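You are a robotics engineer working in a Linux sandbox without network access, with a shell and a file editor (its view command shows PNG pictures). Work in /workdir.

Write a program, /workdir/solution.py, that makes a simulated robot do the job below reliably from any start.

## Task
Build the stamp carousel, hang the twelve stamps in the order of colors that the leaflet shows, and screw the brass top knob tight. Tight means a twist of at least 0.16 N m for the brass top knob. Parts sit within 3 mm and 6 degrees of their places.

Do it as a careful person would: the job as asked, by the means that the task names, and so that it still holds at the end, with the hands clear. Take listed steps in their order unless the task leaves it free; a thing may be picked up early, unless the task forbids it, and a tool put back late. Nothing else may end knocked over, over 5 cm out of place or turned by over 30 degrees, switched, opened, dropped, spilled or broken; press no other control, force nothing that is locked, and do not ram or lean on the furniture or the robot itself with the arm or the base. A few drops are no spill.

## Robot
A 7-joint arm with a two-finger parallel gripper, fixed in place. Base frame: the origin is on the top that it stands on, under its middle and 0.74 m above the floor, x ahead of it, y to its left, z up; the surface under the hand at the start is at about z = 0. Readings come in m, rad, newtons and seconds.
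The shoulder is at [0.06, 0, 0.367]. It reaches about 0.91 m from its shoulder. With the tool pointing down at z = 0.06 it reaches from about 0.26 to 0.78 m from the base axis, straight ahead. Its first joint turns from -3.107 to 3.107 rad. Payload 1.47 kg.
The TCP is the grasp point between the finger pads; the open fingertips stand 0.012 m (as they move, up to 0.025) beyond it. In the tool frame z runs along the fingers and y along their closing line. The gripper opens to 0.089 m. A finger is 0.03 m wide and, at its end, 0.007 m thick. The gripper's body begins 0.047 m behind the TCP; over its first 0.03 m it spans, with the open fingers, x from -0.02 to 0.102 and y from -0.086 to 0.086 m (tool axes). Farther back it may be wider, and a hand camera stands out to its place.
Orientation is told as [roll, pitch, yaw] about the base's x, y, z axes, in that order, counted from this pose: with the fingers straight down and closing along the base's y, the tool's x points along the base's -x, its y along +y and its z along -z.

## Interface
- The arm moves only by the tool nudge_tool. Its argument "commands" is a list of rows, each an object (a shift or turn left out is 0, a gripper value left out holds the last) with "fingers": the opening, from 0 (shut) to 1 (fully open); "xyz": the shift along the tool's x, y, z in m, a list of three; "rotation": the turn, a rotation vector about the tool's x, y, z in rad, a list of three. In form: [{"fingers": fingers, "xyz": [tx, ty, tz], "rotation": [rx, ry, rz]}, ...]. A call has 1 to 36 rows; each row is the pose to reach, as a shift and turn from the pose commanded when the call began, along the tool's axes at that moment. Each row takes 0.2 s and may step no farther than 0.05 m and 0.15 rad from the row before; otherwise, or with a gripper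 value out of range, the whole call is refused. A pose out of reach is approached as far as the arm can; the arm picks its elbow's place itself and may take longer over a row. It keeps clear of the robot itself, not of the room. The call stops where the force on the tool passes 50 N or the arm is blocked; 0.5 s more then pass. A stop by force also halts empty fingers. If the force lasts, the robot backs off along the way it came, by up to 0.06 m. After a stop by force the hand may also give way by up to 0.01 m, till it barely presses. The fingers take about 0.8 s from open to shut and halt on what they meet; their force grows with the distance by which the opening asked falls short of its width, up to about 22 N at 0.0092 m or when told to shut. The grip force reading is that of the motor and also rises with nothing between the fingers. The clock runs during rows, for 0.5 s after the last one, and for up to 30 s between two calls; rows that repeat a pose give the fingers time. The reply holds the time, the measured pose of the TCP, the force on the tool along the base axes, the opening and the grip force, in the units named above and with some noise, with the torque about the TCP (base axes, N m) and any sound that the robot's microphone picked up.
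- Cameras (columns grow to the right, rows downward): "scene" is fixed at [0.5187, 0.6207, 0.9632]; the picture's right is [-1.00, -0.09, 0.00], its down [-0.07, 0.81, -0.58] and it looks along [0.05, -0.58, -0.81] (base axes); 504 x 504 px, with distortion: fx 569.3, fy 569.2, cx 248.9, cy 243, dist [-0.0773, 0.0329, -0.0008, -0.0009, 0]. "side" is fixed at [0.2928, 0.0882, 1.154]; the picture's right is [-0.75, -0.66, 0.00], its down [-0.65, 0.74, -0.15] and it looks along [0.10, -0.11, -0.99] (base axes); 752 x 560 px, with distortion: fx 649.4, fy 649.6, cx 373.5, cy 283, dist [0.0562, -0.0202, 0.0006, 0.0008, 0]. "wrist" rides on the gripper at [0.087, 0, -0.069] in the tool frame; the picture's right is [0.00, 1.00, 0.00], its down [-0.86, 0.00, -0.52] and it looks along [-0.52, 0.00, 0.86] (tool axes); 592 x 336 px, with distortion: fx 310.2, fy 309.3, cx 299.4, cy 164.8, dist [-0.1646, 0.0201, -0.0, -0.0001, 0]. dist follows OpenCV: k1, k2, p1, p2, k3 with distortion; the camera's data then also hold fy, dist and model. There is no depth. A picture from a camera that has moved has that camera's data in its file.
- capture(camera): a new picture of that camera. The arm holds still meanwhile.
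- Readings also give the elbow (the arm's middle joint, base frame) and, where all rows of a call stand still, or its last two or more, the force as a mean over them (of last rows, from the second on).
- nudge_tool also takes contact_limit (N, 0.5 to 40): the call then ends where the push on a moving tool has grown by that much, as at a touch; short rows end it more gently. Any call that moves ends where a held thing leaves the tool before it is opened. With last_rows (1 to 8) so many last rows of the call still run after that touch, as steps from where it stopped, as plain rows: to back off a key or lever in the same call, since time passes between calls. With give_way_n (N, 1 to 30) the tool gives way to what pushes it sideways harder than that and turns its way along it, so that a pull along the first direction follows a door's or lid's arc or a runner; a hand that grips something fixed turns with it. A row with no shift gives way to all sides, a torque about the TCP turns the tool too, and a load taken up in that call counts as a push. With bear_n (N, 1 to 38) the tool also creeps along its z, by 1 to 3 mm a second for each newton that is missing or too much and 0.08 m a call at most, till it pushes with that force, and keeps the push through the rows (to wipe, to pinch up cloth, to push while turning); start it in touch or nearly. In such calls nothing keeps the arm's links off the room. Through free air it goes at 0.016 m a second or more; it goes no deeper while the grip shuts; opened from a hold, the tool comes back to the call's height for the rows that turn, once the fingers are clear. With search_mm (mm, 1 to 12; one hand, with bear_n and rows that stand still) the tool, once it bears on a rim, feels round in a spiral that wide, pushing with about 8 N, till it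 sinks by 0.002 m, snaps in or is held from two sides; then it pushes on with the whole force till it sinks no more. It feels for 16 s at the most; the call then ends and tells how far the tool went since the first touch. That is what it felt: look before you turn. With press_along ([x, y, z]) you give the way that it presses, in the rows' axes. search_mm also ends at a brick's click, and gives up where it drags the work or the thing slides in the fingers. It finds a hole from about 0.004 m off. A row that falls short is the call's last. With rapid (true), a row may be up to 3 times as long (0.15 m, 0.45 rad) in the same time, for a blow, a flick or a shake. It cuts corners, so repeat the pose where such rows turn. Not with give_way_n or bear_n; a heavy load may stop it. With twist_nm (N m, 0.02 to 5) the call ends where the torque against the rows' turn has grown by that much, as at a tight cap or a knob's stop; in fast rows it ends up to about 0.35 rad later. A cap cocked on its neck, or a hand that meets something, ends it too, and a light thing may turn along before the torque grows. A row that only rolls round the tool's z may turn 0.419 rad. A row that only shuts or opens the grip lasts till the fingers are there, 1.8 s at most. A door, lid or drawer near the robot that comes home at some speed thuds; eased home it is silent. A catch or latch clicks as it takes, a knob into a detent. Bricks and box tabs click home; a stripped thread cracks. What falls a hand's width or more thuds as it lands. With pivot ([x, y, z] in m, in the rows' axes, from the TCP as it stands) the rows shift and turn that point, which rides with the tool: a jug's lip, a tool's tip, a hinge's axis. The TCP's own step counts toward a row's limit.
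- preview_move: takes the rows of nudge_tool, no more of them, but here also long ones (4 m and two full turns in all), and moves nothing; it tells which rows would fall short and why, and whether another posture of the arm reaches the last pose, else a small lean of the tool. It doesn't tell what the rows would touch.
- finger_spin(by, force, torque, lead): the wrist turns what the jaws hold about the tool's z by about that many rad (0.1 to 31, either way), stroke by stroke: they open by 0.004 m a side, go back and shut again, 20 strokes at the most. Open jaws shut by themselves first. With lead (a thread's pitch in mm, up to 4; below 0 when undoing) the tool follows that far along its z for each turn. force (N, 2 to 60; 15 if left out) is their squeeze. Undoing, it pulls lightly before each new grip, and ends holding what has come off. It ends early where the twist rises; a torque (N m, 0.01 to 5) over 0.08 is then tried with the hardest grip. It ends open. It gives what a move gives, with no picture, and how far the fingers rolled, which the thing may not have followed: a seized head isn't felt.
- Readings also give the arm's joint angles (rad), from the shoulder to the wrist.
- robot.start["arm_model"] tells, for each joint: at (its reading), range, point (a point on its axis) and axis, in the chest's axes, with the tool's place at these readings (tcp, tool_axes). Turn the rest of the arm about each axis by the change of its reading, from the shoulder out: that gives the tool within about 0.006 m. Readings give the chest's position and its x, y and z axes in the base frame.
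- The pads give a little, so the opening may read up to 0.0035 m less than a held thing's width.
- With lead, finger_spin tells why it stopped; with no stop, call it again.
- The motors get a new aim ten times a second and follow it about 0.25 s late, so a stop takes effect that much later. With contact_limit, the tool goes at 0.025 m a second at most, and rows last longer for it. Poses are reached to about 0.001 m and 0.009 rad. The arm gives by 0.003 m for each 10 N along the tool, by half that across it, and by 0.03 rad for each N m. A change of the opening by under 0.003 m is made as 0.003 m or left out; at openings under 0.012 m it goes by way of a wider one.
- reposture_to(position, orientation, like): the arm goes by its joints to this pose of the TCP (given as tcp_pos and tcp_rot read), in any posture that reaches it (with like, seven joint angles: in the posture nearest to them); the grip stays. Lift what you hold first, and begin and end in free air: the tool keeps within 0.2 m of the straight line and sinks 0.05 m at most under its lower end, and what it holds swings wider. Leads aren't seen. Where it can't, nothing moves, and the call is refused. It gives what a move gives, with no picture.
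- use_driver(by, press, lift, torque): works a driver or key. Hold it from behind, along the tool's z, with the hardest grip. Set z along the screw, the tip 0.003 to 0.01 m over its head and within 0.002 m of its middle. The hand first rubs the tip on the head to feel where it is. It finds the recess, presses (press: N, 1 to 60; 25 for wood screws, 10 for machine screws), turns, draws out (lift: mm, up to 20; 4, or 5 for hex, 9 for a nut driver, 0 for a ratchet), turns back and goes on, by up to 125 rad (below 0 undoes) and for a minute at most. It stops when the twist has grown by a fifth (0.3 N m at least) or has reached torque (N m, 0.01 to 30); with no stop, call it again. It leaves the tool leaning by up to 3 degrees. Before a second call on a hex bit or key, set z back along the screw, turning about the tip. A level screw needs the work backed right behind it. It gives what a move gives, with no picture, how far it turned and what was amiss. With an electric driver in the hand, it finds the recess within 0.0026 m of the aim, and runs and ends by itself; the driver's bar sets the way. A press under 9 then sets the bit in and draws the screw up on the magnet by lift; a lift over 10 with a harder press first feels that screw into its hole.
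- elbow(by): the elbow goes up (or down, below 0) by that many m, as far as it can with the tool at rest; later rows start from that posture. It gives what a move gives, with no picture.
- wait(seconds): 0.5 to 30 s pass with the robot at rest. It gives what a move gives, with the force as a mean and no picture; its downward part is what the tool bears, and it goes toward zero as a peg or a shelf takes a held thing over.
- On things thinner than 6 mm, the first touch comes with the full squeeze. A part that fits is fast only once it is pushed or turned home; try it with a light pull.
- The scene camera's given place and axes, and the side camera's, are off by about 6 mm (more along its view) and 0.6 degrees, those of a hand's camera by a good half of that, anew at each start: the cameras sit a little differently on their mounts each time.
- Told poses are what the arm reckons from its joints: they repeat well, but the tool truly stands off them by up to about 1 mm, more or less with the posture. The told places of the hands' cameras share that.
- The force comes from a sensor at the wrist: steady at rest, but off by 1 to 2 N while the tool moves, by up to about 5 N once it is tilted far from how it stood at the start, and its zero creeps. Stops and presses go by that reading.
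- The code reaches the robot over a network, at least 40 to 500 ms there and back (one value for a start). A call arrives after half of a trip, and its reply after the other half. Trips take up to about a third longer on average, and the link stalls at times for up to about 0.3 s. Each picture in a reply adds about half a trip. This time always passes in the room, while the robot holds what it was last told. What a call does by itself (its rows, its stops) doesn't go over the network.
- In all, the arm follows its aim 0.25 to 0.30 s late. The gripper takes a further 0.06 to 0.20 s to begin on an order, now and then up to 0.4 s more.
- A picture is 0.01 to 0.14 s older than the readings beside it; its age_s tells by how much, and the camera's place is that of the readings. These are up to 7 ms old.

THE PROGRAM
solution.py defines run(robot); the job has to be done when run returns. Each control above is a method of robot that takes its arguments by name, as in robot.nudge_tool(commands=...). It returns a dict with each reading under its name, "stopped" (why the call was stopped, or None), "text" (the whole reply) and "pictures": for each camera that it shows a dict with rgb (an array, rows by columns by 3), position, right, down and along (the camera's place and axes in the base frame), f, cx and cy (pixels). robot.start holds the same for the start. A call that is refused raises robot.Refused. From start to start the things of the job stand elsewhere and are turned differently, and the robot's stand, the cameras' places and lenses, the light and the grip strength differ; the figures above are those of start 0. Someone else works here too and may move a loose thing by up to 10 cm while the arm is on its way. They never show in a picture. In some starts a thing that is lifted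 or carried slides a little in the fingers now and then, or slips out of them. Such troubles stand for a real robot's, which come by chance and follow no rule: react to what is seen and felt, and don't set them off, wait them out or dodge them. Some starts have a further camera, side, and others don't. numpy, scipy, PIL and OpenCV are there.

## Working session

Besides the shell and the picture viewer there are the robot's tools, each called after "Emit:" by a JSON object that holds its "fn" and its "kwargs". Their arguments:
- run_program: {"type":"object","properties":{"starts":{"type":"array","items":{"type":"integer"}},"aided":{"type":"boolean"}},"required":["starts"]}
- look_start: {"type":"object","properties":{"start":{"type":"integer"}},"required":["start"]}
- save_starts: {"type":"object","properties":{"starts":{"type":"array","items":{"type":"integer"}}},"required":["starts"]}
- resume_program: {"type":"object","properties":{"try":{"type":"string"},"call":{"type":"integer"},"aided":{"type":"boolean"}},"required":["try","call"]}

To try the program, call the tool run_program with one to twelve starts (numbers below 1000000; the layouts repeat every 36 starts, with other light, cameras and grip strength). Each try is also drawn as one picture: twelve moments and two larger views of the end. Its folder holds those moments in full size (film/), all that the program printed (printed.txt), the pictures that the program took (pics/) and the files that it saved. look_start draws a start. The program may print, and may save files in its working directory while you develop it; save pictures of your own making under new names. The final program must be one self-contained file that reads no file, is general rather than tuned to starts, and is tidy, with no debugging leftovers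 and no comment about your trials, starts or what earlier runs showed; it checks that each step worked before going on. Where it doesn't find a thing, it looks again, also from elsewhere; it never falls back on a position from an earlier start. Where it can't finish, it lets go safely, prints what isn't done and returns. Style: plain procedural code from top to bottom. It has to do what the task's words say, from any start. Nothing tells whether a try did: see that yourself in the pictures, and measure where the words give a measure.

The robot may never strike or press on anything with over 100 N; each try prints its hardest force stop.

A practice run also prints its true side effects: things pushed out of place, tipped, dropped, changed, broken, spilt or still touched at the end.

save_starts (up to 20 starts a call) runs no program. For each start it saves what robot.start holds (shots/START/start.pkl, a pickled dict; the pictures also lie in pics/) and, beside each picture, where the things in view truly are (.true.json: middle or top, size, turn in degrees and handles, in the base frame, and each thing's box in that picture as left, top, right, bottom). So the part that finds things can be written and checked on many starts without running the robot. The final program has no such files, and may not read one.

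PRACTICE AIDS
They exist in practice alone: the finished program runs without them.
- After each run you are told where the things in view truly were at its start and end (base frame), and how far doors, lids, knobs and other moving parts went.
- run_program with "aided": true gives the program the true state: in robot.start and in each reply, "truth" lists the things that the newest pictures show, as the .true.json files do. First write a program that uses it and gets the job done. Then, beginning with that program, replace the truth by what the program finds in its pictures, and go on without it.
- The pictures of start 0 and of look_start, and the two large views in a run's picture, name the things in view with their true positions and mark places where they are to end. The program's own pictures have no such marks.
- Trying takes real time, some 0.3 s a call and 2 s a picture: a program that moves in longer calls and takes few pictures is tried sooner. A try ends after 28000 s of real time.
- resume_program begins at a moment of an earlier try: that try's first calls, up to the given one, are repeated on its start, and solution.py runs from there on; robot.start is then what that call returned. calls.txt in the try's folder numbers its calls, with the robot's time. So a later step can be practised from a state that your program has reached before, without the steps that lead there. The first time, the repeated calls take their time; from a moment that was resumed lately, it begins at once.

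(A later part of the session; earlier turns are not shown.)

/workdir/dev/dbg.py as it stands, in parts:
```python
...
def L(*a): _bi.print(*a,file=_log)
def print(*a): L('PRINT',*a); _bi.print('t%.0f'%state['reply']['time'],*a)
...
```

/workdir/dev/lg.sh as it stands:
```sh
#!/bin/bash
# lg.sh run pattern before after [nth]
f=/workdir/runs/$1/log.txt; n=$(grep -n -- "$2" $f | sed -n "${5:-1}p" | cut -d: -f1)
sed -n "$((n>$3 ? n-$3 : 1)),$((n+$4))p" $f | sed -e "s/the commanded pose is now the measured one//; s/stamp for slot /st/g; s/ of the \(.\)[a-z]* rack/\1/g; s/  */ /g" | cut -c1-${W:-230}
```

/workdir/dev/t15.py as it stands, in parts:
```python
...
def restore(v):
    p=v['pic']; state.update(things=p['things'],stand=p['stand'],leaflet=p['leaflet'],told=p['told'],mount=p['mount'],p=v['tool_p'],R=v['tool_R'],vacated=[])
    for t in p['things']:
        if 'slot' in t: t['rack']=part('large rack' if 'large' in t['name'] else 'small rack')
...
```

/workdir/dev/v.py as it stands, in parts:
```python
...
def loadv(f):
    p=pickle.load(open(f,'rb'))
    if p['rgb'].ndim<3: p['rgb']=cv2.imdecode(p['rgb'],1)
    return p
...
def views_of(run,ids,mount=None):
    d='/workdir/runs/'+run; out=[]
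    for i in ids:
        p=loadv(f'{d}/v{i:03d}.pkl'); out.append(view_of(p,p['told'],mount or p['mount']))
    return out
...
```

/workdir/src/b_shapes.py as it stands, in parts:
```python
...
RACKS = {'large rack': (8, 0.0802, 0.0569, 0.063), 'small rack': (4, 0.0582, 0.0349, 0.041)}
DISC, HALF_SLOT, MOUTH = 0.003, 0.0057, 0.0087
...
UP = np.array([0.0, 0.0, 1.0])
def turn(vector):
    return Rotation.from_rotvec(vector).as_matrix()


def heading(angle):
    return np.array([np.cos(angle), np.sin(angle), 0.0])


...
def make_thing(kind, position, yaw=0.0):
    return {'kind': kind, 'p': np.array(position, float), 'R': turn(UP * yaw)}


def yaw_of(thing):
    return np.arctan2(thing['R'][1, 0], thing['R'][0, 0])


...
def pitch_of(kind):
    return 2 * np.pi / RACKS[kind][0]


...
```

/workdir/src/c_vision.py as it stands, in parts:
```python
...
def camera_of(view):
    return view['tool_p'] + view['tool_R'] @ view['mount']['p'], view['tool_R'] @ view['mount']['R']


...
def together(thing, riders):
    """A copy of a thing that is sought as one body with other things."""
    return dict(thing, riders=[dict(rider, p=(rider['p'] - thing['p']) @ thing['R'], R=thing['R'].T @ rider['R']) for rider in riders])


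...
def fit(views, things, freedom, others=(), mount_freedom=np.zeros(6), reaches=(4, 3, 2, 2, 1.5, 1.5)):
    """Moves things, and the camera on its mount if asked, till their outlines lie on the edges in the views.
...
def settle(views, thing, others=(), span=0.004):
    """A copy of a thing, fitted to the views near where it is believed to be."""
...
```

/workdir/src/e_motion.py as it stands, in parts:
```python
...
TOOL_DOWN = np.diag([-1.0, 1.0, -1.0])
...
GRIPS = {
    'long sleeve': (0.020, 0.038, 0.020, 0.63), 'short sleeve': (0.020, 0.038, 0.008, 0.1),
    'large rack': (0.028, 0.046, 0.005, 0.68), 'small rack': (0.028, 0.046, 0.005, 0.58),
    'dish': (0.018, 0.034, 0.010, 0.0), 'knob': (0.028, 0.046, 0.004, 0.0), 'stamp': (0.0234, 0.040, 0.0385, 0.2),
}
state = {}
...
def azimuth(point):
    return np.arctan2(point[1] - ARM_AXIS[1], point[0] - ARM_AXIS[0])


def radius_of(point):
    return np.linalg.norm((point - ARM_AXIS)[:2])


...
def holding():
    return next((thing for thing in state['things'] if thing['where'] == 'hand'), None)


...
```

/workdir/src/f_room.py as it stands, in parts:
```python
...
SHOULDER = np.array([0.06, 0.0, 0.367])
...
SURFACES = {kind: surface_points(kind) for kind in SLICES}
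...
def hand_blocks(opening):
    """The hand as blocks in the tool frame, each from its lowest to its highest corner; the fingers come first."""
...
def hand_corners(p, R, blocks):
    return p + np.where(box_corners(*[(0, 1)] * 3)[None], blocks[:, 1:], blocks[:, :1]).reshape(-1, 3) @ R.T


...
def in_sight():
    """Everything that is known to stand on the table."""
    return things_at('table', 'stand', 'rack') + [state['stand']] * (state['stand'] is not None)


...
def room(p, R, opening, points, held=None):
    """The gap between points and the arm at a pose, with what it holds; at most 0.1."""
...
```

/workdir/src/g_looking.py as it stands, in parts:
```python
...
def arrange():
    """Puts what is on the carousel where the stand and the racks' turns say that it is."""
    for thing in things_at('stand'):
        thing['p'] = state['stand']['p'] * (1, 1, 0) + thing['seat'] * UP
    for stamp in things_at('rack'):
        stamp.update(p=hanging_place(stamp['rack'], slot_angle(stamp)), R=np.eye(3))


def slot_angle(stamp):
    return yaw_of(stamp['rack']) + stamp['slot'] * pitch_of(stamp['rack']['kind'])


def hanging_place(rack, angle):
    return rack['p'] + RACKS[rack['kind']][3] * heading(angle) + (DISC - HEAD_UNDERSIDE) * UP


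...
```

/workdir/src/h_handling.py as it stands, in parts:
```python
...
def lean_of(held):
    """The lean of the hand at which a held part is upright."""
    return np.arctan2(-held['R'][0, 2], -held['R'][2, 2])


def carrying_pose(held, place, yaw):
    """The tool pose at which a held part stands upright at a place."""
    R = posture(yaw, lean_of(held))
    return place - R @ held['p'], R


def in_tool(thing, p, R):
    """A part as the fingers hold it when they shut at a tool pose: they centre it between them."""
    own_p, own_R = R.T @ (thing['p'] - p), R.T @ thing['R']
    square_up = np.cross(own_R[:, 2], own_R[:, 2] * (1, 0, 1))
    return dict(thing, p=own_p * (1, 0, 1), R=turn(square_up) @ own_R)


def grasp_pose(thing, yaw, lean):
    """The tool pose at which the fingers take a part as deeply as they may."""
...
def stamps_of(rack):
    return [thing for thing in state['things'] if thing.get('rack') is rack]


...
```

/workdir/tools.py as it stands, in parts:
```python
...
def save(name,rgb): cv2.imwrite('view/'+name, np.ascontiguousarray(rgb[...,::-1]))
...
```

```bash
cd /workdir; for s in 1 2 7; do echo == $s; W=220 dev/lg.sh 015_start$s "pick large rack" 0 22; done
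```

```text
== 1
>> pick large rack@[ 0.7689 -0.3614 0.004 ]
>>> plan_grasp large rack@[ 0.7689 -0.3614 0.004 ]
<<< plan_grasp {'cost': 0.498, 'yaw': -1.071, 'lean': 0.58, 'opening': 0.046, 'room': 0.031}
 [47] nudge19 t142 [0.7449, -0.3188, 0.0993] [0.0, -0.58, -1.07] F [-0.1, 0.0, 0.0] w 0.0461 q [-0.6, 1.1, 0.4, 1.2, -1.2, 0.7, -1.7]
 [48] picture v017 wrist 
 [49] nudge16 t146 [0.7655, -0.3552, 0.0388] [-0.0, -0.58, -1.07] F [-0.1, 0.9, 0.3] w 0.0461 q [-0.6, 1.4, 0.3, 0.8, -1.1, 0.7, -1.9]
 [50] nudge1 t148 [0.7655, -0.3553, 0.0387] [-0.0, -0.58, -1.07] F [-0.1, 0.7, 0.6] w 0.0281 q [-0.6, 1.4, 0.3, 0.8, -1.1, 0.7, -1.9]
 [51] picture v018 wrist true-held large stamp rack world [ 0.0012 -0.0015 0.0001] tool [-0.0016 0.0004 0.001 ] {'size': [0.159, 0.159, 0.02], 'yaw': 175.0, 'tilt': 0, 'foot_top_z': [0.004, 0.024]}
>>> check_slide
<<< check_slide part seen: 0.9078 [-0.001 -0.0003 0.0006] in hand: 0.6955 0.6487 [-0.4 2. ] 0.0082
>>> lift
 [52] nudge6 t150 [0.7656, -0.3554, 0.1028] [-0.0, -0.58, -1.07] F [0.5, 0.5, -2.4] w 0.0281 q [-0.6, 1.3, 0.4, 0.9, -1.1, 0.8, -1.9]
>> put_down
 [53] nudge17 t154 [0.4462, -0.1259, 0.0603] [0.0, -0.58, -1.93] F [0.5, 0.6, -2.1] w 0.0281 q [-0.4, 0.5, 0.4, 2.3, -1.1, 0.9, -0.4]
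 [54] nudge12 t156 [0.4459, -0.1255, 0.0346] [0.0, -0.58, -1.93] F [0.6, 0.6, -2.4] w 0.0281 q [-0.5, 0.6, 0.4, 2.2, -1.1, 0.9, -0.4] stopped in row 10: touch
>>> release table
 [55] nudge1 t158 [0.4463, -0.1245, 0.0347] [0.0, -0.58, -1.93] F [0.5, 0.4, 0.0] w 0.0383 q [-0.5, 0.6, 0.4, 2.2, -1.1, 0.9, -0.4]
 [56] nudge6 t159 [0.4577, -0.0937, 0.0849] [0.0, -0.58, -1.93] F [0.6, 0.1, -0.4] w 0.0383 q [-0.4, 0.5, 0.4, 2.2, -1.0, 1.0, -0.4]
>> pick large rack@[ 0.4435 -0.1321 -0.003 ]
>>> plan_grasp large rack@[ 0.4435 -0.1321 -0.003 ]
<<< plan_grasp {'cost': 0.227, 'yaw': -1.982, 'lean': 0.58, 'opening': 0.046, 'room': 0.025}
 [57] nudge3 t161 [0.4629, -0.0885, 0.0936] [-0.0, -0.58, -1.98] F [0.6, 0.3, 0.1] w 0.0455 q [-0.4, 0.5, 0.4, 2.2, -0.9, 1.0, -0.4]
 [58] picture v019 wrist 
== 2
>> pick large rack@[ 0.675 -0.3933 0.004 ]
>>> plan_grasp large rack@[ 0.675 -0.3933 0.004 ]
<<< plan_grasp {'cost': 0.589, 'yaw': -0.869, 'lean': 0.58, 'opening': 0.046, 'room': 0.031}
 [47] nudge22 t153 [0.6429, -0.3541, 0.0991] [-0.0, -0.58, -0.86] F [-0.1, 0.4, -0.4] w 0.0456 q [-0.4, 0.8, -0.2, 1.7, -0.7, 0.0, -2.1]
 [48] picture v017 wrist 
 [49] nudge17 t157 [0.6709, -0.3877, 0.0382] [-0.0, -0.58, -0.86] F [0.0, 0.3, -0.1] w 0.0456 q [-0.5, 1.1, -0.2, 1.5, -0.6, 0.1, -2.2]
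 [50] nudge1 t158 [0.6708, -0.3878, 0.0384] [-0.0, -0.58, -0.86] F [0.0, 0.1, -0.1] w 0.0275 q [-0.5, 1.1, -0.2, 1.5, -0.6, 0.1, -2.2]
 [51] picture v018 wrist true-held large stamp rack world [-0.0003 0.0012 0.0001] tool [ 0.0008 0.0005 -0.0007] {'size': [0.159, 0.159, 0.02], 'yaw': 180.0, 'tilt': 0, 'foot_top_z': [0.004, 0.024]}
>>> check_slide
<<< check_slide part seen: 0.8939 [-0.0012 0.0006 0.0008] in hand: 0.6810 0.6819 [-1. 0.5] 0.0062
>>> lift
 [52] nudge6 t161 [0.6701, -0.388, 0.1027] [-0.0, -0.58, -0.86] F [0.0, 0.0, -2.8] w 0.0275 q [-0.5, 0.9, -0.1, 1.5, -0.6, 0.2, -2.2]
>> put_down
 [53] nudge17 t165 [0.3842, -0.1194, 0.06] [0.0, -0.58, -1.98] F [-0.3, 0.0, -2.1] w 0.0269 q [0.4, 0.5, -0.5, 2.5, -0.7, 0.5, -0.6]
 [54] nudge12 t168 [0.3841, -0.1191, 0.0356] [0.0, -0.57, -1.98] F [0.1, 0.3, -2.3] w 0.0272 q [0.4, 0.6, -0.5, 2.5, -0.7, 0.5, -0.6] stopped in row 9: touch
>>> release table
 [55] nudge1 t169 [0.3835, -0.1191, 0.0355] [0.0, -0.58, -1.98] F [0.1, 0.2, 0.2] w 0.0387 q [0.4, 0.6, -0.5, 2.5, -0.7, 0.5, -0.6]
 [56] nudge6 t171 [0.3967, -0.0888, 0.0858] [0.0, -0.57, -1.98] F [0.1, 0.3, 0.1] w 0.0387 q [0.5, 0.4, -0.5, 2.5, -0.6, 0.7, -0.6]
>> pick large rack@[ 0.3815 -0.1254 -0.003 ]
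>>> plan_grasp large rack@[ 0.3815 -0.1254 -0.003 ]
<<< plan_grasp {'cost': 0.227, 'yaw': -2.022, 'lean': 0.58, 'opening': 0.046, 'room': 0.025}
 [57] nudge3 t172 [0.4024, -0.0822, 0.0931] [0.0, -0.58, -2.02] F [0.1, 0.2, 0.3] w 0.0456 q [0.5, 0.4, -0.4, 2.4, -0.6, 0.7, -0.6]
 [58] picture v019 wrist 
== 7
>> pick large rack@[0.7095 0.1939 0.004 ]
>>> plan_grasp large rack@[0.7095 0.1939 0.004 ]
<<< plan_grasp {'cost': 0.498, 'yaw': -0.31, 'lean': 0.58, 'opening': 0.046, 'room': 0.031}
 [56] nudge20 t169 [0.6627, 0.2083, 0.0997] [-0.0, -0.58, -0.31] F [0.1, -0.5, -0.2] w 0.046 q [0.4, 0.7, 0.0, 1.8, -1.2, 0.4, -1.4]
 [57] picture v019 wrist 
 [58] nudge17 t174 [0.7082, 0.1962, 0.0383] [0.0, -0.58, -0.31] F [0.4, 0.3, 0.1] w 0.046 q [0.3, 1.0, -0.0, 1.6, -1.2, 0.3, -1.4]
 [59] nudge1 t175 [0.7084, 0.1956, 0.038] [-0.0, -0.58, -0.31] F [0.2, -0.8, 0.3] w 0.0281 q [0.3, 1.0, -0.0, 1.6, -1.2, 0.3, -1.4]
 [60] picture v020 wrist true-held large stamp rack world [-0.0014 0.0014 0.0001] tool [ 0.0014 0.0009 -0.0011] {'size': [0.159, 0.159, 0.02], 'yaw': -142.0, 'tilt': 0, 'foot_top_z': [0.004, 0.024]}
>>> check_slide
<<< check_slide part seen: 0.8837 [0. 0. 0.] in hand: 0.6059 0.6451 [-0.3 2.7] 0.0059
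>>> lift
 [61] nudge6 t178 [0.7071, 0.1953, 0.1025] [-0.0, -0.58, -0.31] F [0.2, -0.7, -2.7] w 0.0281 q [0.3, 0.8, 0.1, 1.6, -1.1, 0.4, -1.5]
>> put_down
 [62] nudge17 t182 [0.3183, 0.1233, 0.0596] [0.01, -0.58, -1.18] F [0.1, -0.5, -2.6] w 0.0281 q [0.6, 0.3, 0.1, 2.6, -1.1, 0.7, -0.3]
 [63] nudge12 t185 [0.3176, 0.1224, 0.0339] [0.0, -0.58, -1.18] F [-0.1, -0.4, -2.6] w 0.0281 q [0.6, 0.4, 0.1, 2.6, -1.2, 0.7, -0.2] stopped in row 9: touch
>>> release table
 [64] nudge1 t186 [0.3178, 0.1225, 0.034] [0.0, -0.58, -1.18] F [-0.1, -0.6, 0.1] w 0.0385 q [0.6, 0.4, 0.1, 2.6, -1.2, 0.7, -0.2]
 [65] nudge6 t188 [0.3046, 0.1523, 0.084] [0.0, -0.58, -1.18] F [0.3, -0.1, -0.1] w 0.0385 q [0.6, 0.2, 0.2, 2.6, -0.9, 0.8, -0.3]
>> pick large rack@[ 0.3202 0.1167 -0.003 ]
>>> plan_grasp large rack@[ 0.3202 0.1167 -0.003 ]
<<< plan_grasp {'cost': 0.229, 'yaw': -1.078, 'lean': 0.58, 'opening': 0.046, 'room': 0.025}
 [66] nudge3 t189 [0.2973, 0.1595, 0.094] [-0.01, -0.58, -1.08] F [-0.3, -0.9, 0.1] w 0.0455 q [0.6, 0.2, 0.3, 2.7, -0.9, 0.8, -0.4]
 [67] picture v021 wrist 
```

```bash
cd /workdir; cat > dev/t25.py <<'E'
from t15 import *
for s,i in ((1,18),(2,18),(7,20),(5,None)):
    if i is None: continue
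    v=views_of('015_start%d'%s,(i,))[0]; restore(v); h=holding()
    p,R=carrying_pose(h,h['seat']*UP,0)
    print(s,h['p'],lean_of(h),hand_corners(p,R,hand_blocks(0.028)[:2])[:,2].min()-h['seat'],room(p,R,0.028,SURFACES['stand']))
    pts=(SURFACES['stand']-p)@R
    print([round(float(np.sqrt((np.maximum(np.maximum(lo-pts,pts-hi),0)**2).sum(1).min())),4) for lo,hi in hand_blocks(0.028)])
for kind,seat in (('large rack',0.072),('small rack',0.142),('long sleeve',0.022),('long sleeve',0.092),('short sleeve',0.162),('dish',0.188),('knob',0.2235)):
    t=dict(make_thing(kind,[0.5,0,0.004]),seat=seat); out=[]
    for lean in np.arange(0,0.95,0.05):
        h=in_tool(t,*grasp_pose(t,0,lean)); p,R=carrying_pose(h,h['seat']*UP,0)
        out.append('%.2f:%.1f'%(lean,1000*room(p,R,GRIPS[kind][0],SURFACES['stand'])))
    print(kind,seat,*out)
E
cd dev; python t25.py
```

```text
1 [0.0132 0.     0.0329] 0.5810057350378546 0.005906975302050935 0.0029473975677212147
[0.0105, 0.0105, 0.0105, 0.0105, 0.0105, 0.0105, 0.0109, 0.0109, 0.0106, 0.0202, 0.03, 0.0029, 0.09, 0.0748, 0.073, 0.11]
2 [ 0.013  -0.      0.0326] 0.5780036608093455 0.005605915069430534 0.0027993154375656817
[0.0105, 0.0105, 0.0105, 0.0105, 0.0105, 0.0105, 0.0109, 0.0109, 0.0103, 0.0199, 0.0296, 0.0028, 0.0899, 0.0746, 0.0725, 0.1095]
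7 [0.0133 0.     0.032 ] 0.5780009151993993 0.00520486697495498 0.0025093424081967727
[0.0105, 0.0105, 0.0105, 0.0105, 0.0105, 0.0105, 0.0109, 0.0109, 0.0097, 0.0193, 0.029, 0.0025, 0.0893, 0.074, 0.0717, 0.1089]
large rack 0.072 0.00:0.0 0.05:0.0 0.10:0.0 0.15:0.0 0.20:0.0 0.25:0.0 0.30:0.0 0.35:0.0 0.40:0.0 0.45:0.0 0.50:0.0 0.55:0.5 0.60:5.4 0.65:10.5 0.70:10.5 0.75:10.5 0.80:10.5 0.85:10.5 0.90:10.5
small rack 0.142 0.00:0.0 0.05:0.0 0.10:0.0 0.15:0.0 0.20:0.0 0.25:0.0 0.30:0.0 0.35:0.0 0.40:0.0 0.45:2.1 0.50:5.3 0.55:8.6 0.60:10.5 0.65:10.5 0.70:10.5 0.75:10.5 0.80:10.5 0.85:10.5 0.90:10.5
long sleeve 0.022 0.00:-5.1 0.05:-4.1 0.10:-1.6 0.15:0.0 0.20:0.0 0.25:0.0 0.30:0.0 0.35:0.0 0.40:0.0 0.45:0.0 0.50:0.1 0.55:5.0 0.60:6.5 0.65:6.5 0.70:6.5 0.75:6.5 0.80:6.5 0.85:6.5 0.90:6.5
long sleeve 0.092 0.00:0.0 0.05:0.0 0.10:0.0 0.15:0.0 0.20:0.0 0.25:0.0 0.30:0.0 0.35:1.2 0.40:4.6 0.45:6.5 0.50:6.5 0.55:6.5 0.60:6.5 0.65:6.5 0.70:6.5 0.75:6.5 0.80:6.5 0.85:6.5 0.90:6.5
short sleeve 0.162 0.00:6.5 0.05:6.5 0.10:6.5 0.15:6.5 0.20:6.5 0.25:6.5 0.30:6.5 0.35:6.5 0.40:6.5 0.45:6.5 0.50:6.5 0.55:6.5 0.60:6.5 0.65:6.5 0.70:6.5 0.75:6.5 0.80:6.5 0.85:6.5 0.90:6.5
dish 0.188 0.00:5.5 0.05:5.5 0.10:5.5 0.15:5.5 0.20:5.5 0.25:5.5 0.30:5.5 0.35:5.5 0.40:5.5 0.45:5.5 0.50:5.5 0.55:5.5 0.60:5.5 0.65:5.5 0.70:5.5 0.75:5.5 0.80:5.5 0.85:5.5 0.90:5.5
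knob 0.2235 0.00:10.5 0.05:10.6 0.10:10.7 0.15:10.7 0.20:10.8 0.25:10.9 0.30:11.0 0.35:11.0 0.40:11.0 0.45:11.0 0.50:11.0 0.55:10.9 0.60:10.9 0.65:10.8 0.70:10.7 0.75:10.7 0.80:10.6 0.85:10.6 0.90:10.5
```

```bash
cd /workdir; cat > dev/t26.py <<'E'
from t15 import *
import re,ast
for d in sorted(glob.glob('runs/015_start*')):
    p=loadv(sorted(glob.glob(d+'/v0*.pkl'))[14]); L=p['leaflet']; st=p['stand']
    away=-np.sign((st['p']-L['p'])@L['R'][:,0]); rows=[]
    for l in open(d+'/log.txt'):
        m=re.search(r't(\d+) (\[.*?\]) (\[.*?\]) F .* q (\[.*?\])',l)
        if m:
            P,E,q=[np.array(ast.literal_eval(m.group(k))) for k in (2,3,4)]
            R=Rotation.from_euler('xyz',E).as_matrix()@TOOL_DOWN
            wrist=P-0.247*R[:,2]; reach=wrist-0.07*heading(azimuth(wrist))-SHOULDER; n=np.clip(np.linalg.norm(reach),0.1,0.645)
            slope=np.arctan2(reach[2],np.hypot(reach[0],reach[1]))+np.arccos((0.298**2+n**2-0.351**2)/(0.596*n))
            el=SHOULDER+0.298*(np.sin(q[1])*heading(q[0])+np.cos(q[1])*UP); loc=(el-L['p'])@L['R']
            rows.append((int(m.group(1)),q[1],np.pi/2-slope,q[2],loc[1],away*loc[0]))
    r=np.array(rows); k=np.argmin(r[:,1]); j=np.argmax(r[:,4]); base=(SHOULDER-L['p'])@L['R']
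    print(d[-8:],'base y %.2f x %.2f'%(base[1],away*base[0]),'minJ2',r[k].round(2),'max y',r[j].round(2),'J2 pct',np.percentile(r[:,1],[1,5]).round(2),'maxx %.2f'%r[:,5].max())
E
cd dev; python t26.py; cd ..; grep -n "stopped" runs/015_start1/log.txt | grep -v touch | cut -c1-260 | head
```

```text
5_start0 base y -0.43 x -0.03 minJ2 [1170.     -0.9    -0.55   -0.5    -0.63    0.09] max y [1248.      1.      1.25    0.3    -0.25   -0.2 ] J2 pct [-0.8 -0.7] maxx 0.20
5_start1 base y -0.48 x 0.08 minJ2 [452.    -1.4   -0.53  -1.    -0.45   0.38] max y [456.    -1.     0.34  -1.5   -0.23   0.08] J2 pct [-1.4 -1. ] maxx 0.38
_start11 base y -0.42 x 0.03 minJ2 [643.    -0.5   -0.24   0.3   -0.49   0.15] max y [47.    0.7   0.71  0.8  -0.26 -0.08] J2 pct [-0.4 -0.3] maxx 0.15
_start12 base y -0.43 x 0.13 minJ2 [158.    -0.5   -0.16   0.5   -0.48   0.27] max y [734.     1.1    1.3    0.2   -0.27  -0.08] J2 pct [-0.3  -0.13] maxx 0.27
_start13 base y -0.45 x 0.06 minJ2 [948.    -1.    -0.66  -0.6   -0.64   0.22] max y [1004.      0.8     0.96    0.5    -0.27   -0.06] J2 pct [-0.8 -0.4] maxx 0.27
5_start2 base y -0.48 x -0.03 minJ2 [184.    -0.7   -0.36  -0.4   -0.4    0.15] max y [48.    0.9   0.76  1.1  -0.25 -0.09] J2 pct [-0.4 -0.3] maxx 0.15
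_start24 base y -0.38 x -0.01 minJ2 [217.    -0.7   -0.46   0.1   -0.45   0.16] max y [50.    0.8   0.55  1.2  -0.17 -0.05] J2 pct [-0.7 -0.5] maxx 0.18
5_start3 base y -0.44 x 0.04 minJ2 [630.    -0.9   -0.57   0.4   -0.43   0.27] max y [50.    0.8   0.82  0.9  -0.27 -0.08] J2 pct [-0.8  -0.58] maxx 0.27
5_start4 base y -0.48 x 0.11 minJ2 [918.    -0.9   -0.66  -0.2   -0.31   0.27] max y [918.    -0.9   -0.66  -0.2   -0.31   0.27] J2 pct [-0.8 -0.5] maxx 0.32
5_start5 base y -0.39 x -0.01 minJ2 [360.    -0.7   -0.46  -0.5   -0.56   0.07] max y [42.    0.7   0.54  1.2  -0.2  -0.07] J2 pct [-0.7 -0.5] maxx 0.15
5_start7 base y -0.44 x 0.01 minJ2 [310.    -0.8   -0.54  -0.5   -0.63   0.11] max y [45.    0.7   0.57  1.1  -0.25 -0.04] J2 pct [-0.49 -0.3 ] maxx 0.20
5_start8 base y -0.39 x -0.01 minJ2 [808.    -1.4   -0.55  -0.8   -0.13   0.12] max y [859.    -1.4   -0.56  -0.8   -0.12   0.09] J2 pct [-1.38 -0.7 ] maxx 0.20
270:   [200] nudge26 t452 [0.169, -0.1862, 0.2347] [0.0, -0.1, 2.31] F [0.1, -0.4, 0.3] w 0.0887 q [0.1, -1.4, -1.0, 2.8, -0.9, 1.6, 0.7] the upper arm leant on something, up to 66 N hardest press of base, trunk or arm so far: 64 N stops so far: 1 stopped in r
271:PRINT Trying again: the arm was stopped on its way: stopped in row 23: the arm was blocked (upper arm on something outside); the commanded pose is now the measured one.
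366:   [286] nudge26 t581 [0.167, -0.1878, 0.2342] [-0.0, -0.11, 2.3] F [0.2, -0.8, 0.7] w 0.0887 q [0.1, -1.4, -1.0, 2.8, -0.9, 1.6, 0.7] the upper arm leant on something, up to 81 N hardest press of base, trunk or arm so far: 79 N stops so far: 2 stopped in 
367:PRINT Trying again: the arm was stopped on its way: stopped in row 23: the arm was blocked (upper arm on something outside); the commanded pose is now the measured one.
462:   [372] nudge26 t712 [0.1687, -0.1866, 0.2336] [0.0, -0.11, 2.31] F [0.2, -0.6, 0.1] w 0.0887 q [0.1, -1.4, -1.0, 2.8, -0.9, 1.6, 0.7] the upper arm leant on something, up to 86 N hardest press of base, trunk or arm so far: 84 N stops so far: 3 stopped in
463:PRINT Trying again: the arm was stopped on its way: stopped in row 23: the arm was blocked (upper arm on something outside); the commanded pose is now the measured one.
558:   [458] nudge26 t838 [0.1695, -0.1871, 0.2334] [-0.0, -0.1, 2.3] F [0.2, -0.4, 0.5] w 0.0887 q [0.1, -1.4, -1.0, 2.8, -0.9, 1.6, 0.7] the upper arm leant on something, up to 88 N hardest press of base, trunk or arm so far: 87 N stops so far: 4 stopped in 
559:PRINT Trying again: the arm was stopped on its way: stopped in row 23: the arm was blocked (upper arm on something outside); the commanded pose is now the measured one.
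654:   [544] nudge26 t967 [0.1703, -0.1862, 0.235] [0.0, -0.1, 2.32] F [-0.3, -1.0, 1.0] w 0.0887 q [0.1, -1.4, -1.0, 2.8, -0.9, 1.6, 0.7] the upper arm leant on something, up to 83 N hardest press of base, trunk or arm so far: 87 N stops so far: 5 stopped in 
655:PRINT Not done: the arm was stopped on its way: stopped in row 23: the arm was blocked (upper arm on something outside); the commanded pose is now the measured one. The knob isn't tight; not in place: dish, knob, large rack, long sleeve, short sleeve, smal
```

```bash
cd /workdir; cat > dev/t26.py <<'E'
from t15 import *
import re,ast
rows=[];tags=[]
for d in sorted(glob.glob('runs/015_start*')):
    tag='';L=open(d+'/log.txt').read().split('\n')
    for i,l in enumerate(L):
        m=re.search(r't(\d+) (\[.*?\]) (\[.*?\]) F .* q (\[.*?\])',l)
        if m:
            P,E,q=[np.array(ast.literal_eval(m.group(k))) for k in (2,3,4)]
            R=Rotation.from_euler('xyz',E).as_matrix()@TOOL_DOWN
            wrist=P-0.247*R[:,2]; w=float(re.search(r' w (\S+)',l).group(1))
            rows.append((radius_of(wrist),wrist[2],q[1],q[2],q[3],'picture' in L[i+1] and (w>0.08 or w<0.03 and 'nudge1 ' not in l),radius_of(P)))
r=np.array(rows)
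for look in (0,1):
  for lo in np.arange(0.2,0.4,0.02):
    s=r[(r[:,0]>=lo)&(r[:,0]<lo+0.02)&(r[:,5]==look)]
    if len(s): print(look,'%.2f'%lo,len(s),'J2 min %.1f med %.1f'%(s[:,2].min(),np.median(s[:,2])),'|J3| max %.1f'%np.abs(s[:,3]).max(),'z %.2f-%.2f'%(s[:,1].min(),s[:,1].max()))
print(r[r[:,2]<-0.85].round(2)[::3])
E
cd dev; python t26.py
```

```text
0 0.20 6 J2 min -0.2 med 0.3 |J3| max 0.3 z 0.24-0.31
0 0.22 74 J2 min -1.4 med 0.0 |J3| max 1.0 z 0.23-0.61
0 0.24 65 J2 min -1.4 med -0.3 |J3| max 1.0 z 0.25-0.58
0 0.26 159 J2 min -1.3 med -0.2 |J3| max 0.9 z 0.25-0.58
0 0.28 156 J2 min -0.8 med 0.0 |J3| max 1.2 z 0.28-0.51
0 0.30 107 J2 min -0.6 med -0.1 |J3| max 0.8 z 0.24-0.47
0 0.32 105 J2 min -0.6 med 0.1 |J3| max 0.8 z 0.23-0.61
0 0.34 227 J2 min -0.5 med 0.0 |J3| max 0.9 z 0.25-0.61
0 0.36 191 J2 min -0.4 med 0.1 |J3| max 1.0 z 0.24-0.61
0 0.38 199 J2 min -0.4 med 0.2 |J3| max 0.9 z 0.24-0.60
1 0.20 16 J2 min -1.1 med -0.9 |J3| max 0.6 z 0.36-0.52
1 0.22 29 J2 min -0.9 med -0.8 |J3| max 0.7 z 0.44-0.48
1 0.24 23 J2 min -1.4 med -0.7 |J3| max 0.8 z 0.43-0.55
1 0.26 70 J2 min -1.3 med -0.6 |J3| max 0.9 z 0.38-0.55
1 0.28 49 J2 min -0.7 med -0.5 |J3| max 0.9 z 0.38-0.55
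1 0.30 65 J2 min -0.6 med -0.4 |J3| max 0.9 z 0.41-0.60
1 0.32 67 J2 min -0.6 med -0.4 |J3| max 0.7 z 0.41-0.60
1 0.34 97 J2 min -0.5 med -0.3 |J3| max 0.8 z 0.41-0.60
1 0.36 78 J2 min -0.4 med -0.2 |J3| max 0.9 z 0.41-0.60
1 0.38 95 J2 min -0.4 med -0.1 |J3| max 1.0 z 0.41-0.60
[[ 0.22  0.44 -0.9  -0.5   3.    1.    0.19]
 [ 0.23  0.44 -0.9   0.7   3.    1.    0.19]
 [ 0.24  0.51 -1.4  -0.9   2.8   0.    0.22]
 [ 0.22  0.52 -1.    0.5   2.9   1.    0.21]
 [ 0.48  0.48 -1.   -1.5   2.1   1.    0.46]
 [ 0.24  0.48 -1.4  -1.    2.8   0.    0.22]
 [ 0.48  0.5  -1.   -1.5   2.    0.    0.46]
 [ 0.24  0.5  -1.4  -0.9   2.8   0.    0.22]
 [ 0.22  0.52 -1.1   0.5   2.9   1.    0.2 ]
 [ 0.22  0.48 -1.   -0.6   3.    1.    0.21]
 [ 0.21  0.44 -0.9   0.4   3.1   1.    0.19]
 [ 0.22  0.48 -0.9  -0.2   3.    1.    0.22]
 [ 0.26  0.55 -1.2  -0.8   2.6   1.    0.28]
 [ 0.26  0.58 -1.4  -0.8   2.6   0.    0.28]
 [ 0.27  0.55 -1.3  -0.9   2.6   1.    0.29]]
```

```bash
cd /workdir; grep -h "^mount" runs/015_start*/log.txt | uniq; cat dev/lt.py; python dev/lt.py '015*' | cut -c1-250
```

```text
mount [-0.0025  0.0008  0.0045] [0.0012 0.0043 0.0071]
mount [ 0.0008 -0.0029  0.0011] [-0.003  -0.0027 -0.0017]
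mount [0.0007 0.0047 0.0078] [-0.0039 -0.0001 -0.0038]
mount [-0.0036 -0.0004 -0.0002] [-0.002  -0.0021  0.0017]
mount [-0.0021  0.0031 -0.    ] [-0.0022  0.0017 -0.0009]
mount [ 0.0019  0.0021 -0.0012] [-0.0005 -0.0006 -0.0052]
mount [-0.0019 -0.0003  0.0008] [0.0039 0.0007 0.0007]
mount [-0.0062  0.0035  0.0035] [0.0046 0.0016 0.0022]
mount [-0.0013  0.002   0.0023] [ 0.0018 -0.0056  0.0048]
mount [-0.0002  0.0014 -0.0014] [-0.004   0.002   0.0003]
mount [-0.009  -0.001   0.0093] [0.0013 0.0001 0.0012]
mount [-0.0046  0.0026  0.0084] [-0.0028 -0.0064 -0.0002]
import sys,re,glob
for f in sorted(sum([glob.glob('runs/%s/log.txt'%a) for a in sys.argv[1:]],[])):
    L=open(f).read().split('\n'); name=''; 
    for i,l in enumerate(L):
        m=re.match(r'>+ thread (.*)@',l)
        if m: name=m.group(1)
        if re.match(r'>+ lower_to',l):
            j=i-1
            while 'F [' not in L[j]: j-=1
            g=lambda l:(eval(re.search(r'\] \w+ t\d+ (\[.*?\])',l).group(1)),eval(re.search(r'F (\[.*?\])',l).group(1)))
            p0,F0=g(L[j]); out=[]; j=i+1
            while j<len(L) and not L[j].startswith('<'):
                if 'F [' in L[j]:
                    p,F=g(L[j]); k='S' if 'went since' in L[j] or 'nudge1 ' in L[j] and abs(p[2]-pp[2])>0.001 else 'T' if 'touch' in L[j] else 'w' if 'wait' in L[j] else 'm'
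                    if k in 'ST': out.append('%s z%.0f xy(%.1f,%.1f) F(%.0f,%.0f,%.0f)'%(k,1000*(p[2]-p0[2])+241,1000*(p[0]-p0[0]),1000*(p[1]-p0[1]),*[a-b for a,b in zip(F,F0)]))
                    pp=p
                j+=1
            print(f[5:-8],name,' | '.join(out))
015_start0 long sleeve T z129 xy(0.6,0.4) F(1,0,-0) | S z98 xy(0.6,0.3) F(1,0,0) | T z24 xy(0.8,-0.1) F(0,-0,1)
015_start0 large rack T z196 xy(0.2,0.1) F(0,1,0) | T z74 xy(0.4,0.0) F(-1,1,1)
015_start0 long sleeve T z187 xy(0.4,0.9) F(-0,1,-0) | T z94 xy(0.3,1.1) F(-1,0,1)
015_start0 small rack T z144 xy(0.4,-0.6) F(-0,1,2)
015_start1 long sleeve T z61 xy(0.9,-0.1) F(2,-1,-1) | S z30 xy(0.6,-0.7) F(1,-0,0) | T z24 xy(1.0,-0.2) F(0,0,1)
015_start1 large rack T z228 xy(-0.6,-1.0) F(0,0,0) | S z218 xy(9.9,7.8) F(3,2,5) | T z217 xy(10.0,8.7) F(2,2,3) | T z216 xy(10.3,9.7) F(1,2,2) | S z214 xy(12.7,9.8) F(1,5,8) | T z214 xy(12.8,11.3) F(2,3,5) | T z214 xy(13.2,11.3) F(1,2,3) | S z211 xy
015_start11 long sleeve T z190 xy(0.0,-0.8) F(1,0,-0) | T z24 xy(0.3,-0.6) F(-0,0,1)
015_start11 large rack T z190 xy(0.8,-0.2) F(1,0,-1) | T z74 xy(1.0,-0.4) F(0,0,0)
015_start11 long sleeve T z94 xy(1.0,0.8) F(0,0,1)
015_start11 small rack T z201 xy(0.2,0.0) F(-1,-0,-0) | T z143 xy(0.1,0.2) F(-0,0,2)
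015_start11 short sleeve T z177 xy(-0.2,0.0) F(1,-0,-0)
015_start11 dish T z188 xy(0.0,0.2) F(0,0,1)
015_start11 knob T z225 xy(0.3,0.3) F(-0,-0,2)
015_start12 long sleeve T z87 xy(0.0,-0.1) F(-1,-1,0) | T z24 xy(-0.3,0.0) F(-0,-1,1)
015_start12 large rack T z75 xy(0.5,-0.3) F(0,-0,-1)
015_start12 long sleeve T z230 xy(-0.1,-0.3) F(-0,0,-0) | S z150 xy(-0.8,-0.4) F(-4,-2,2) | T z95 xy(-1.0,-0.3) F(-0,-0,1)
015_start12 small rack T z143 xy(-0.1,0.0) F(-0,-0,2)
015_start12 short sleeve T z228 xy(-0.8,0.9) F(-0,0,-0) | S z164 xy(-1.7,-0.1) F(-1,2,8)
015_start12 dish T z227 xy(0.0,0.4) F(0,0,0) | S z188 xy(-2.5,-1.9) F(5,6,6)
015_start12 knob T z226 xy(-0.4,-0.2) F(-0,0,2)
015_start13 long sleeve T z181 xy(0.4,0.0) F(1,0,-0) | T z44 xy(0.7,-0.5) F(-0,1,-0)
015_start13 large rack T z131 xy(0.2,0.3) F(2,1,-0) | T z74 xy(0.5,0.3) F(0,0,0)
015_start13 long sleeve T z194 xy(0.7,0.2) F(2,0,-0) | S z159 xy(0.8,0.3) F(2,0,-1) | T z95 xy(1.3,0.1) F(0,0,0)
015_start13 small rack T z152 xy(0.9,-0.3) F(1,0,0)
015_start2 long sleeve T z171 xy(-0.3,0.7) F(-0,1,-0) | T z24 xy(0.0,0.5) F(-1,0,1)
015_start2 large rack T z228 xy(-1.1,-0.5) F(-0,0,0) | S z150 xy(-5.2,-3.3) F(0,0,-0) | T z98 xy(-4.6,-3.3) F(0,0,-0) | T z98 xy(-4.9,-2.7) F(0,-1,1) | S z71 xy(-4.5,-1.7) F(0,0,0)
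015_start2 long sleeve T z230 xy(0.2,-0.1) F(-0,0,0) | S z149 xy(-1.3,1.6) F(0,-0,-0) | T z94 xy(-1.0,1.4) F(0,0,0)
015_start2 small rack T z229 xy(-0.2,-0.2) F(-1,0,2) | S z149 xy(-1.3,0.2) F(-0,0,0) | T z145 xy(-1.7,0.2) F(-0,0,2)
015_start2 short sleeve T z229 xy(0.4,-0.1) F(-0,-0,0) | S z163 xy(-1.3,0.6) F(-0,0,1)
015_start2 dish T z230 xy(-0.2,0.2) F(-1,0,1) | S z190 xy(-1.6,0.6) F(0,0,1)
015_start2 knob T z228 xy(-0.5,0.3) F(-1,2,-0) | S z226 xy(-6.1,0.6) F(5,-3,3)
015_start24 long sleeve T z198 xy(0.8,-1.2) F(1,-1,-1) | T z61 xy(1.3,-1.0) F(0,-0,-0)
015_start24 large rack T z142 xy(0.8,-0.6) F(0,-0,-0) | T z74 xy(1.1,-0.6) F(0,0,-0)
015_start24 long sleeve T z230 xy(0.9,0.6) F(0,0,0) | S z156 xy(0.5,-2.4) F(0,-0,1) | T z93 xy(0.9,-2.3) F(0,-0,2)
015_start24 small rack T z144 xy(0.7,-0.4) F(2,0,-0)
015_start24 short sleeve T z229 xy(1.3,-0.2) F(0,-1,0) | S z164 xy(1.2,-0.9) F(3,-3,1)
015_start24 dish T z188 xy(-0.3,-0.1) F(-0,0,1)
015_start24 knob T z224 xy(0.3,-0.1) F(-0,0,2)
015_start3 long sleeve T z23 xy(0.0,-0.3) F(0,0,0)
015_start3 large rack T z75 xy(0.7,-0.4) F(0,-0,-0)
015_start3 long sleeve T z168 xy(0.6,-0.3) F(1,0,-0) | S z135 xy(0.8,-0.1) F(1,-0,0) | T z94 xy(1.1,-0.1) F(0,0,1)
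015_start3 small rack T z144 xy(0.7,-0.8) F(-0,0,2)
015_start4 long sleeve T z228 xy(-0.6,-0.2) F(-1,0,0) | S z156 xy(-0.7,0.8) F(-4,3,2) | T z23 xy(-1.4,1.0) F(-0,0,1)
015_start4 large rack T z220 xy(-1.3,-0.2) F(-0,0,-0) | T z99 xy(-1.4,0.4) F(-1,-1,0)
015_start4 long sleeve T z228 xy(0.5,-0.1) F(-0,1,0) | S z148 xy(-0.3,1.2) F(-0,0,0) | T z93 xy(-0.1,1.2) F(-0,0,1)
015_start4 small rack T z229 xy(-0.8,-0.4) F(-1,1,0) | S z149 xy(-1.8,0.5) F(-1,0,0) | T z144 xy(-1.9,0.5) F(-0,1,2)
015_start5 long sleeve T z25 xy(0.1,0.1) F(0,0,1)
015_start5 large rack T z230 xy(1.0,-0.5) F(-0,0,1) | S z150 xy(0.1,0.8) F(0,0,0) | T z74 xy(0.3,1.3) F(-0,-0,0)
015_start5 long sleeve T z230 xy(-0.4,-0.1) F(-0,1,0) | S z153 xy(-1.5,2.8) F(0,1,0) | T z93 xy(-1.3,3.1) F(-0,0,1)
015_start5 small rack T z228 xy(-0.4,-0.8) F(-0,0,0) | S z148 xy(-1.1,-1.6) F(-0,-0,0)
015_start5 short sleeve T z202 xy(0.0,-0.4) F(1,-1,-0) | S z170 xy(0.1,-0.3) F(1,-1,0) | T z164 xy(-0.1,-0.1) F(0,-0,1)
015_start5 dish T z189 xy(0.1,0.3) F(-0,0,1)
015_start5 knob T z225 xy(-0.6,-0.9) F(0,0,1)
015_start7 long sleeve T z230 xy(-0.2,-0.2) F(0,0,1) | S z150 xy(0.7,-3.6) F(-0,0,-0) | T z58 xy(0.8,-3.7) F(0,-1,-0) | T z23 xy(0.9,-3.9) F(-0,-1,1)
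015_start7 large rack T z228 xy(0.6,-0.7) F(0,-0,0) | S z216 xy(1.5,-6.7) F(1,-1,-0) | T z216 xy(1.5,-6.6) F(0,0,-0) | T z212 xy(1.4,-6.9) F(0,-0,-0) | T z72 xy(1.8,-7.3) F(-0,0,-0)
015_start7 long sleeve T z229 xy(-0.2,-0.8) F(0,0,-0) | S z153 xy(-0.5,-1.1) F(0,-3,1) | S z152 xy(-0.5,-1.3) F(0,-1,1) | T z94 xy(0.0,-1.3) F(-1,-0,1)
015_start7 small rack T z144 xy(0.2,-0.5) F(-1,0,2)
015_start7 short sleeve T z228 xy(0.3,-0.4) F(0,-1,0) | S z163 xy(-0.8,-1.7) F(0,0,0)
015_start7 dish T z189 xy(0.4,0.3) F(-0,0,1)
015_start7 knob T z225 xy(-0.4,-1.0) F(0,-2,2)
015_start8 long sleeve T z80 xy(-0.7,-0.3) F(-0,1,-0) | T z23 xy(-0.8,-0.4) F(0,0,1)
015_start8 large rack T z74 xy(-0.2,-0.2) F(-0,1,0)
015_start8 long sleeve T z94 xy(0.2,-0.2) F(0,0,1)
015_start8 small rack T z144 xy(-0.1,-0.2) F(-0,-0,0)
```

```bash
cd /workdir; for s in 2 5 24; do grep "finge" runs/015_start$s/log.txt | sed 's/.*q \[[^]]*\]//' | cut -c1-420 | tail -2; done; W=200 dev/lg.sh 015_start2 "thread knob" 0 40 | tail -28
```

```text
 fingers rolled: 14.992 strokes: 7
 fingers rolled: 7.575 strokes: 5 stopped: the twist at the wrist rose to the torque asked for
 fingers rolled: 14.992 strokes: 7
 fingers rolled: 7.522 strokes: 5 stopped: the twist at the wrist rose to the torque asked for
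 fingers rolled: 14.992 strokes: 7
 fingers rolled: 7.54 strokes: 5 stopped: the twist at the wrist rose to the torque asked for
 [378] nudge14 t843 [0.3962, -0.2477, 0.2412] [0.01, -0.56, -2.33] F [0.2, -0.7, -0.6] w 0.028 q [0.1, 0.1, -0.5, 2.2, -0.5, 1.1, -0.9]
 [379] picture v098 wrist 
>>> has_stayed
<<< has_stayed stand seen: 0.6968 [-0.0003 -0.0019 0. ]
>>> check_slide
<<< check_slide in hand: 0.7906 0.7072 [0.5 3.4] 0.0292
 [380] nudge8 t846 [0.3145, -0.3367, 0.2785] [0.0, 0.05, -2.33] F [-0.3, -0.6, -1.5] w 0.028 q [-0.2, -0.1, -0.8, 2.3, -0.0, 1.0, -1.7]
 [381] nudge2 t848 [0.316, -0.3352, 0.2683] [-0.0, 0.05, -2.33] F [-0.2, -0.2, -1.6] w 0.028 q [-0.2, -0.1, -0.8, 2.3, -0.0, 0.9, -1.7]
 [382] nudge1 t849 [0.3151, -0.3362, 0.2681] [0.0, 0.06, -2.32] F [-0.1, -0.7, -1.3] w 0.028 q [-0.2, -0.1, -0.8, 2.3, -0.0, 0.9, -1.7]
>>> lower_to_seat 0.2235
 [383] nudge6 t850 [0.3146, -0.3359, 0.2549] [0.0, 0.06, -2.32] F [-1.5, 0.8, -1.6] w 0.028 q [-0.2, -0.1, -0.8, 2.3, 0.0, 0.9, -1.8] stopped in row 5: touch
 [384] nudge1 t868 [0.309, -0.3356, 0.2526] [0.02, 0.05, -2.31] F [5.3, -4.1, 2.1] w 0.0272 q [-0.2, -0.1, -0.8, 2.4, -0.0, 0.9, -1.8] the tool went since the first touch: [-0.0056, 0.0004, 0.0003]
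<<< lower_to_seat True
<< thread seat seen: -0.0003 0.0058
 [385] nudge1 t871 [0.3127, -0.3356, 0.2532] [0.03, 0.05, -2.31] F [-0.2, -0.4, -0.3] w 0.0416 q [-0.2, -0.1, -0.8, 2.4, -0.0, 0.8, -1.8]
 [386] nudge1 t872 [0.3047, -0.3345, 0.2489] [-0.02, 0.0, -2.31] F [3.6, -3.0, -0.7] w 0.0424 q [-0.2, -0.1, -0.7, 2.3, -0.1, 0.9, -1.7]
 [387] nudge1 t873 [0.3076, -0.3346, 0.251] [-0.0, -0.0, -2.32] F [-0.6, 0.2, -0.2] w 0.0416 q [-0.2, -0.1, -0.7, 2.4, -0.1, 0.9, -1.7]
 [388] nudge1 t874 [0.31, -0.3354, 0.2521] [0.0, 0.0, -2.31] F [0.0, -0.5, -0.4] w 0.0416 q [-0.2, -0.1, -0.7, 2.4, -0.1, 0.9, -1.7]
 [389] finge0 t926 [0.3149, -0.3346, 0.2506] [-0.01, -0.0, 1.54] F [0.0, -0.4, -0.5] w 0.0429 q [-0.4, -0.1, -0.5, 2.3, -0.0, 0.9, 0.7] fingers rolled: 14.992 strokes: 6
 [390] finge0 t988 [0.3143, -0.334, 0.2471] [-0.02, -0.0, 2.24] F [-0.1, -0.3, -0.4] w 0.0416 q [-0.5, -0.1, -0.5, 2.3, -0.0, 0.8, -0.0] fingers rolled: 14.992 strokes: 7
 [391] finge0 t1024 [0.3147, -0.335, 0.2464] [-0.02, -0.01, 1.65] F [-0.1, -0.2, -0.2] w 0.0416 q [-0.5, -0.1, -0.4, 2.3, 0.0, 0.8, 0.6] fingers rolled: 7.575 strokes: 5 stopped: the twist at the wris
 [392] nudge2 t1026 [0.3146, -0.3349, 0.2964] [-0.02, -0.01, 1.65] F [-0.1, -0.4, -0.4] w 0.0416 q [-0.5, -0.1, -0.4, 2.3, -0.0, 1.0, 0.6]
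>> see_knob knob@[ 0.3097 -0.3355 0.2232]
 [393] nudge12 t1029 [0.3775, -0.3542, 0.3227] [-0.01, -0.46, 2.87] F [-0.2, 0.1, -0.3] w 0.0888 q [-0.5, 0.4, -0.3, 1.6, -0.1, 1.6, -0.5]
 [394] picture v099 wrist 
 [395] nudge12 t1032 [0.3451, -0.2773, 0.3216] [0.01, -0.47, -2.03] F [-0.3, -0.2, 0.0] w 0.0888 q [-0.3, -0.3, -0.2, 2.4, -0.6, 1.1, -1.3]
 [396] picture v100 wrist 
<< see_knob knob seen: 0.7864 [ 0.0003 -0. 0.2154]
```

```bash
cd /workdir; cat > dev/t27.py <<'E'
from t15 import *
import re
rows=[]
for d in sorted(glob.glob('runs/015_start*')):
    L=open(d+'/log.txt').read().split('\n'); pic=None
    for l in L:
        m=re.search(r'picture v(\d+)',l)
        if m: pic=int(m.group(1))
        m=re.match(r'>+ inspect_slot (stamp for slot (\d) of the (\w+) rack)',l)
        if m: name=m.group(1)
        if 'head seen' in l and len(rows)<400:
            v=views_of(d[5:],(pic,))[0]; restore(v)
            st=[t for t in state['things'] if t['name']==name][0]; rack=st['rack']
            if st['where']!='rack': continue
            hung=[s for s in stamps_of(rack) if s['where']=='rack']
            others=[t for t in in_sight() if t is not rack and not any(t is s for s in hung)]
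            f=settle([v],together(rack,hung),others,0.006); rack['R']=turn(UP*yaw_of(f)); arrange(); a=slot_angle(st)
            others=[t for t in in_sight() if t is not st and t is not rack]
            place=hanging_place(rack,a)
            head=max([settle([v],make_thing('head',place+o*heading(a)),others,0.005) for o in (0,0.011)],key=lambda h:h['match'])
            r2=dict(rack,p=f['p'].copy()); fit([v],[r2],np.array([.003,.003,0,0.02,0.02,0.05]),[t for t in in_sight() if t is not rack],reaches=(2,1.5,1.5))
            loc=(turn(UP*(st['slot']*pitch_of(rack['kind'])))@np.array([RACKS[rack['kind']][3],0,DISC+0.01]))
            pl2=r2['p']+r2['R']@loc; eye=camera_of(v)[0]; hp=head['p']+0.0456*UP; hp2=eye+(hp-eye)*(pl2[2]-eye[2])/(hp[2]-eye[2])
            T=[t for t in v['pic']['truth'] if t['name'].endswith('stamp') and t['centre'][2]>0.04]; S=[t for t in v['pic']['truth'] if 'stand' in t['name']]
            tr=np.nan
            if T and S:
                t=min(T,key=lambda t:np.linalg.norm((t['centre']-head['p'])[:2]))
                if np.linalg.norm((t['centre']-head['p'])[:2])<0.01: tr=np.linalg.norm((np.array(t['centre'])-S[0]['centre'])[:2])-RACKS[rack['kind']][3]
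            Q=turn(-UP*a)
            rows.append([head['match'],*(1000*Q@(head['p']-place))[:2],*(1000*Q@(head['p']-place-f['p']+rack['p']))[:2],*(1000*Q@(hp2-pl2))[:2],1000*tr,int(d.split('start')[1]),pic])
r=np.array(rows); np.save('dev/heads.npy',r); ok=~np.isnan(r[:,7]); print(len(r),ok.sum())
for k,n in ((1,'plain'),(3,'rel'),(5,'tilt')):
    e=r[ok,k]-r[ok,7]; print(n,'rad',np.percentile(r[:,k],[0,5,50,95,100]).round(1),'err',e.mean().round(2),e.std().round(2),np.abs(e).max().round(1),'tan',np.percentile(r[:,k+1],[0,5,50,95,100]).round(1))
print('true',np.percentile(r[ok,7],[0,5,50,95,100]).round(1),'match',np.sort(r[:,0])[:8].round(2)); print(r[np.argsort(r[:,0])[:3]].round(2))
E
cd dev; time python t27.py
```

```text
163 144
plain rad [-2.2 -1.3  0.3  1.9 10.3] err 1.1 0.88 3.2 tan [-6.8 -1.3 -0.3  0.9  5.2]
rel rad [-1.6 -0.6  0.9  1.9 11.4] err 1.62 0.92 3.9 tan [-7.1 -0.8 -0.   0.7  5.7]
tilt rad [-2.5 -2.2 -0.5  0.6  9.7] err 0.19 0.71 2.8 tan [-6.2 -1.6 -0.6  1.1  6. ]
true [-3.5 -2.7 -0.9  0.7  3.1] match [0.2  0.2  0.22 0.23 0.27 0.29 0.6  0.61]
[[ 0.2   5.88  4.28  6.65  4.1   5.72  4.97   nan 13.   83.  ]
 [ 0.2   8.89 -6.84  9.93 -7.06  8.95 -6.24   nan  8.   77.  ]
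 [ 0.22 10.32 -1.52 11.43 -1.84  9.69 -0.45   nan  4.   81.  ]]
real	1m3.791s
user	1m3.482s
sys	0m1.083s
```

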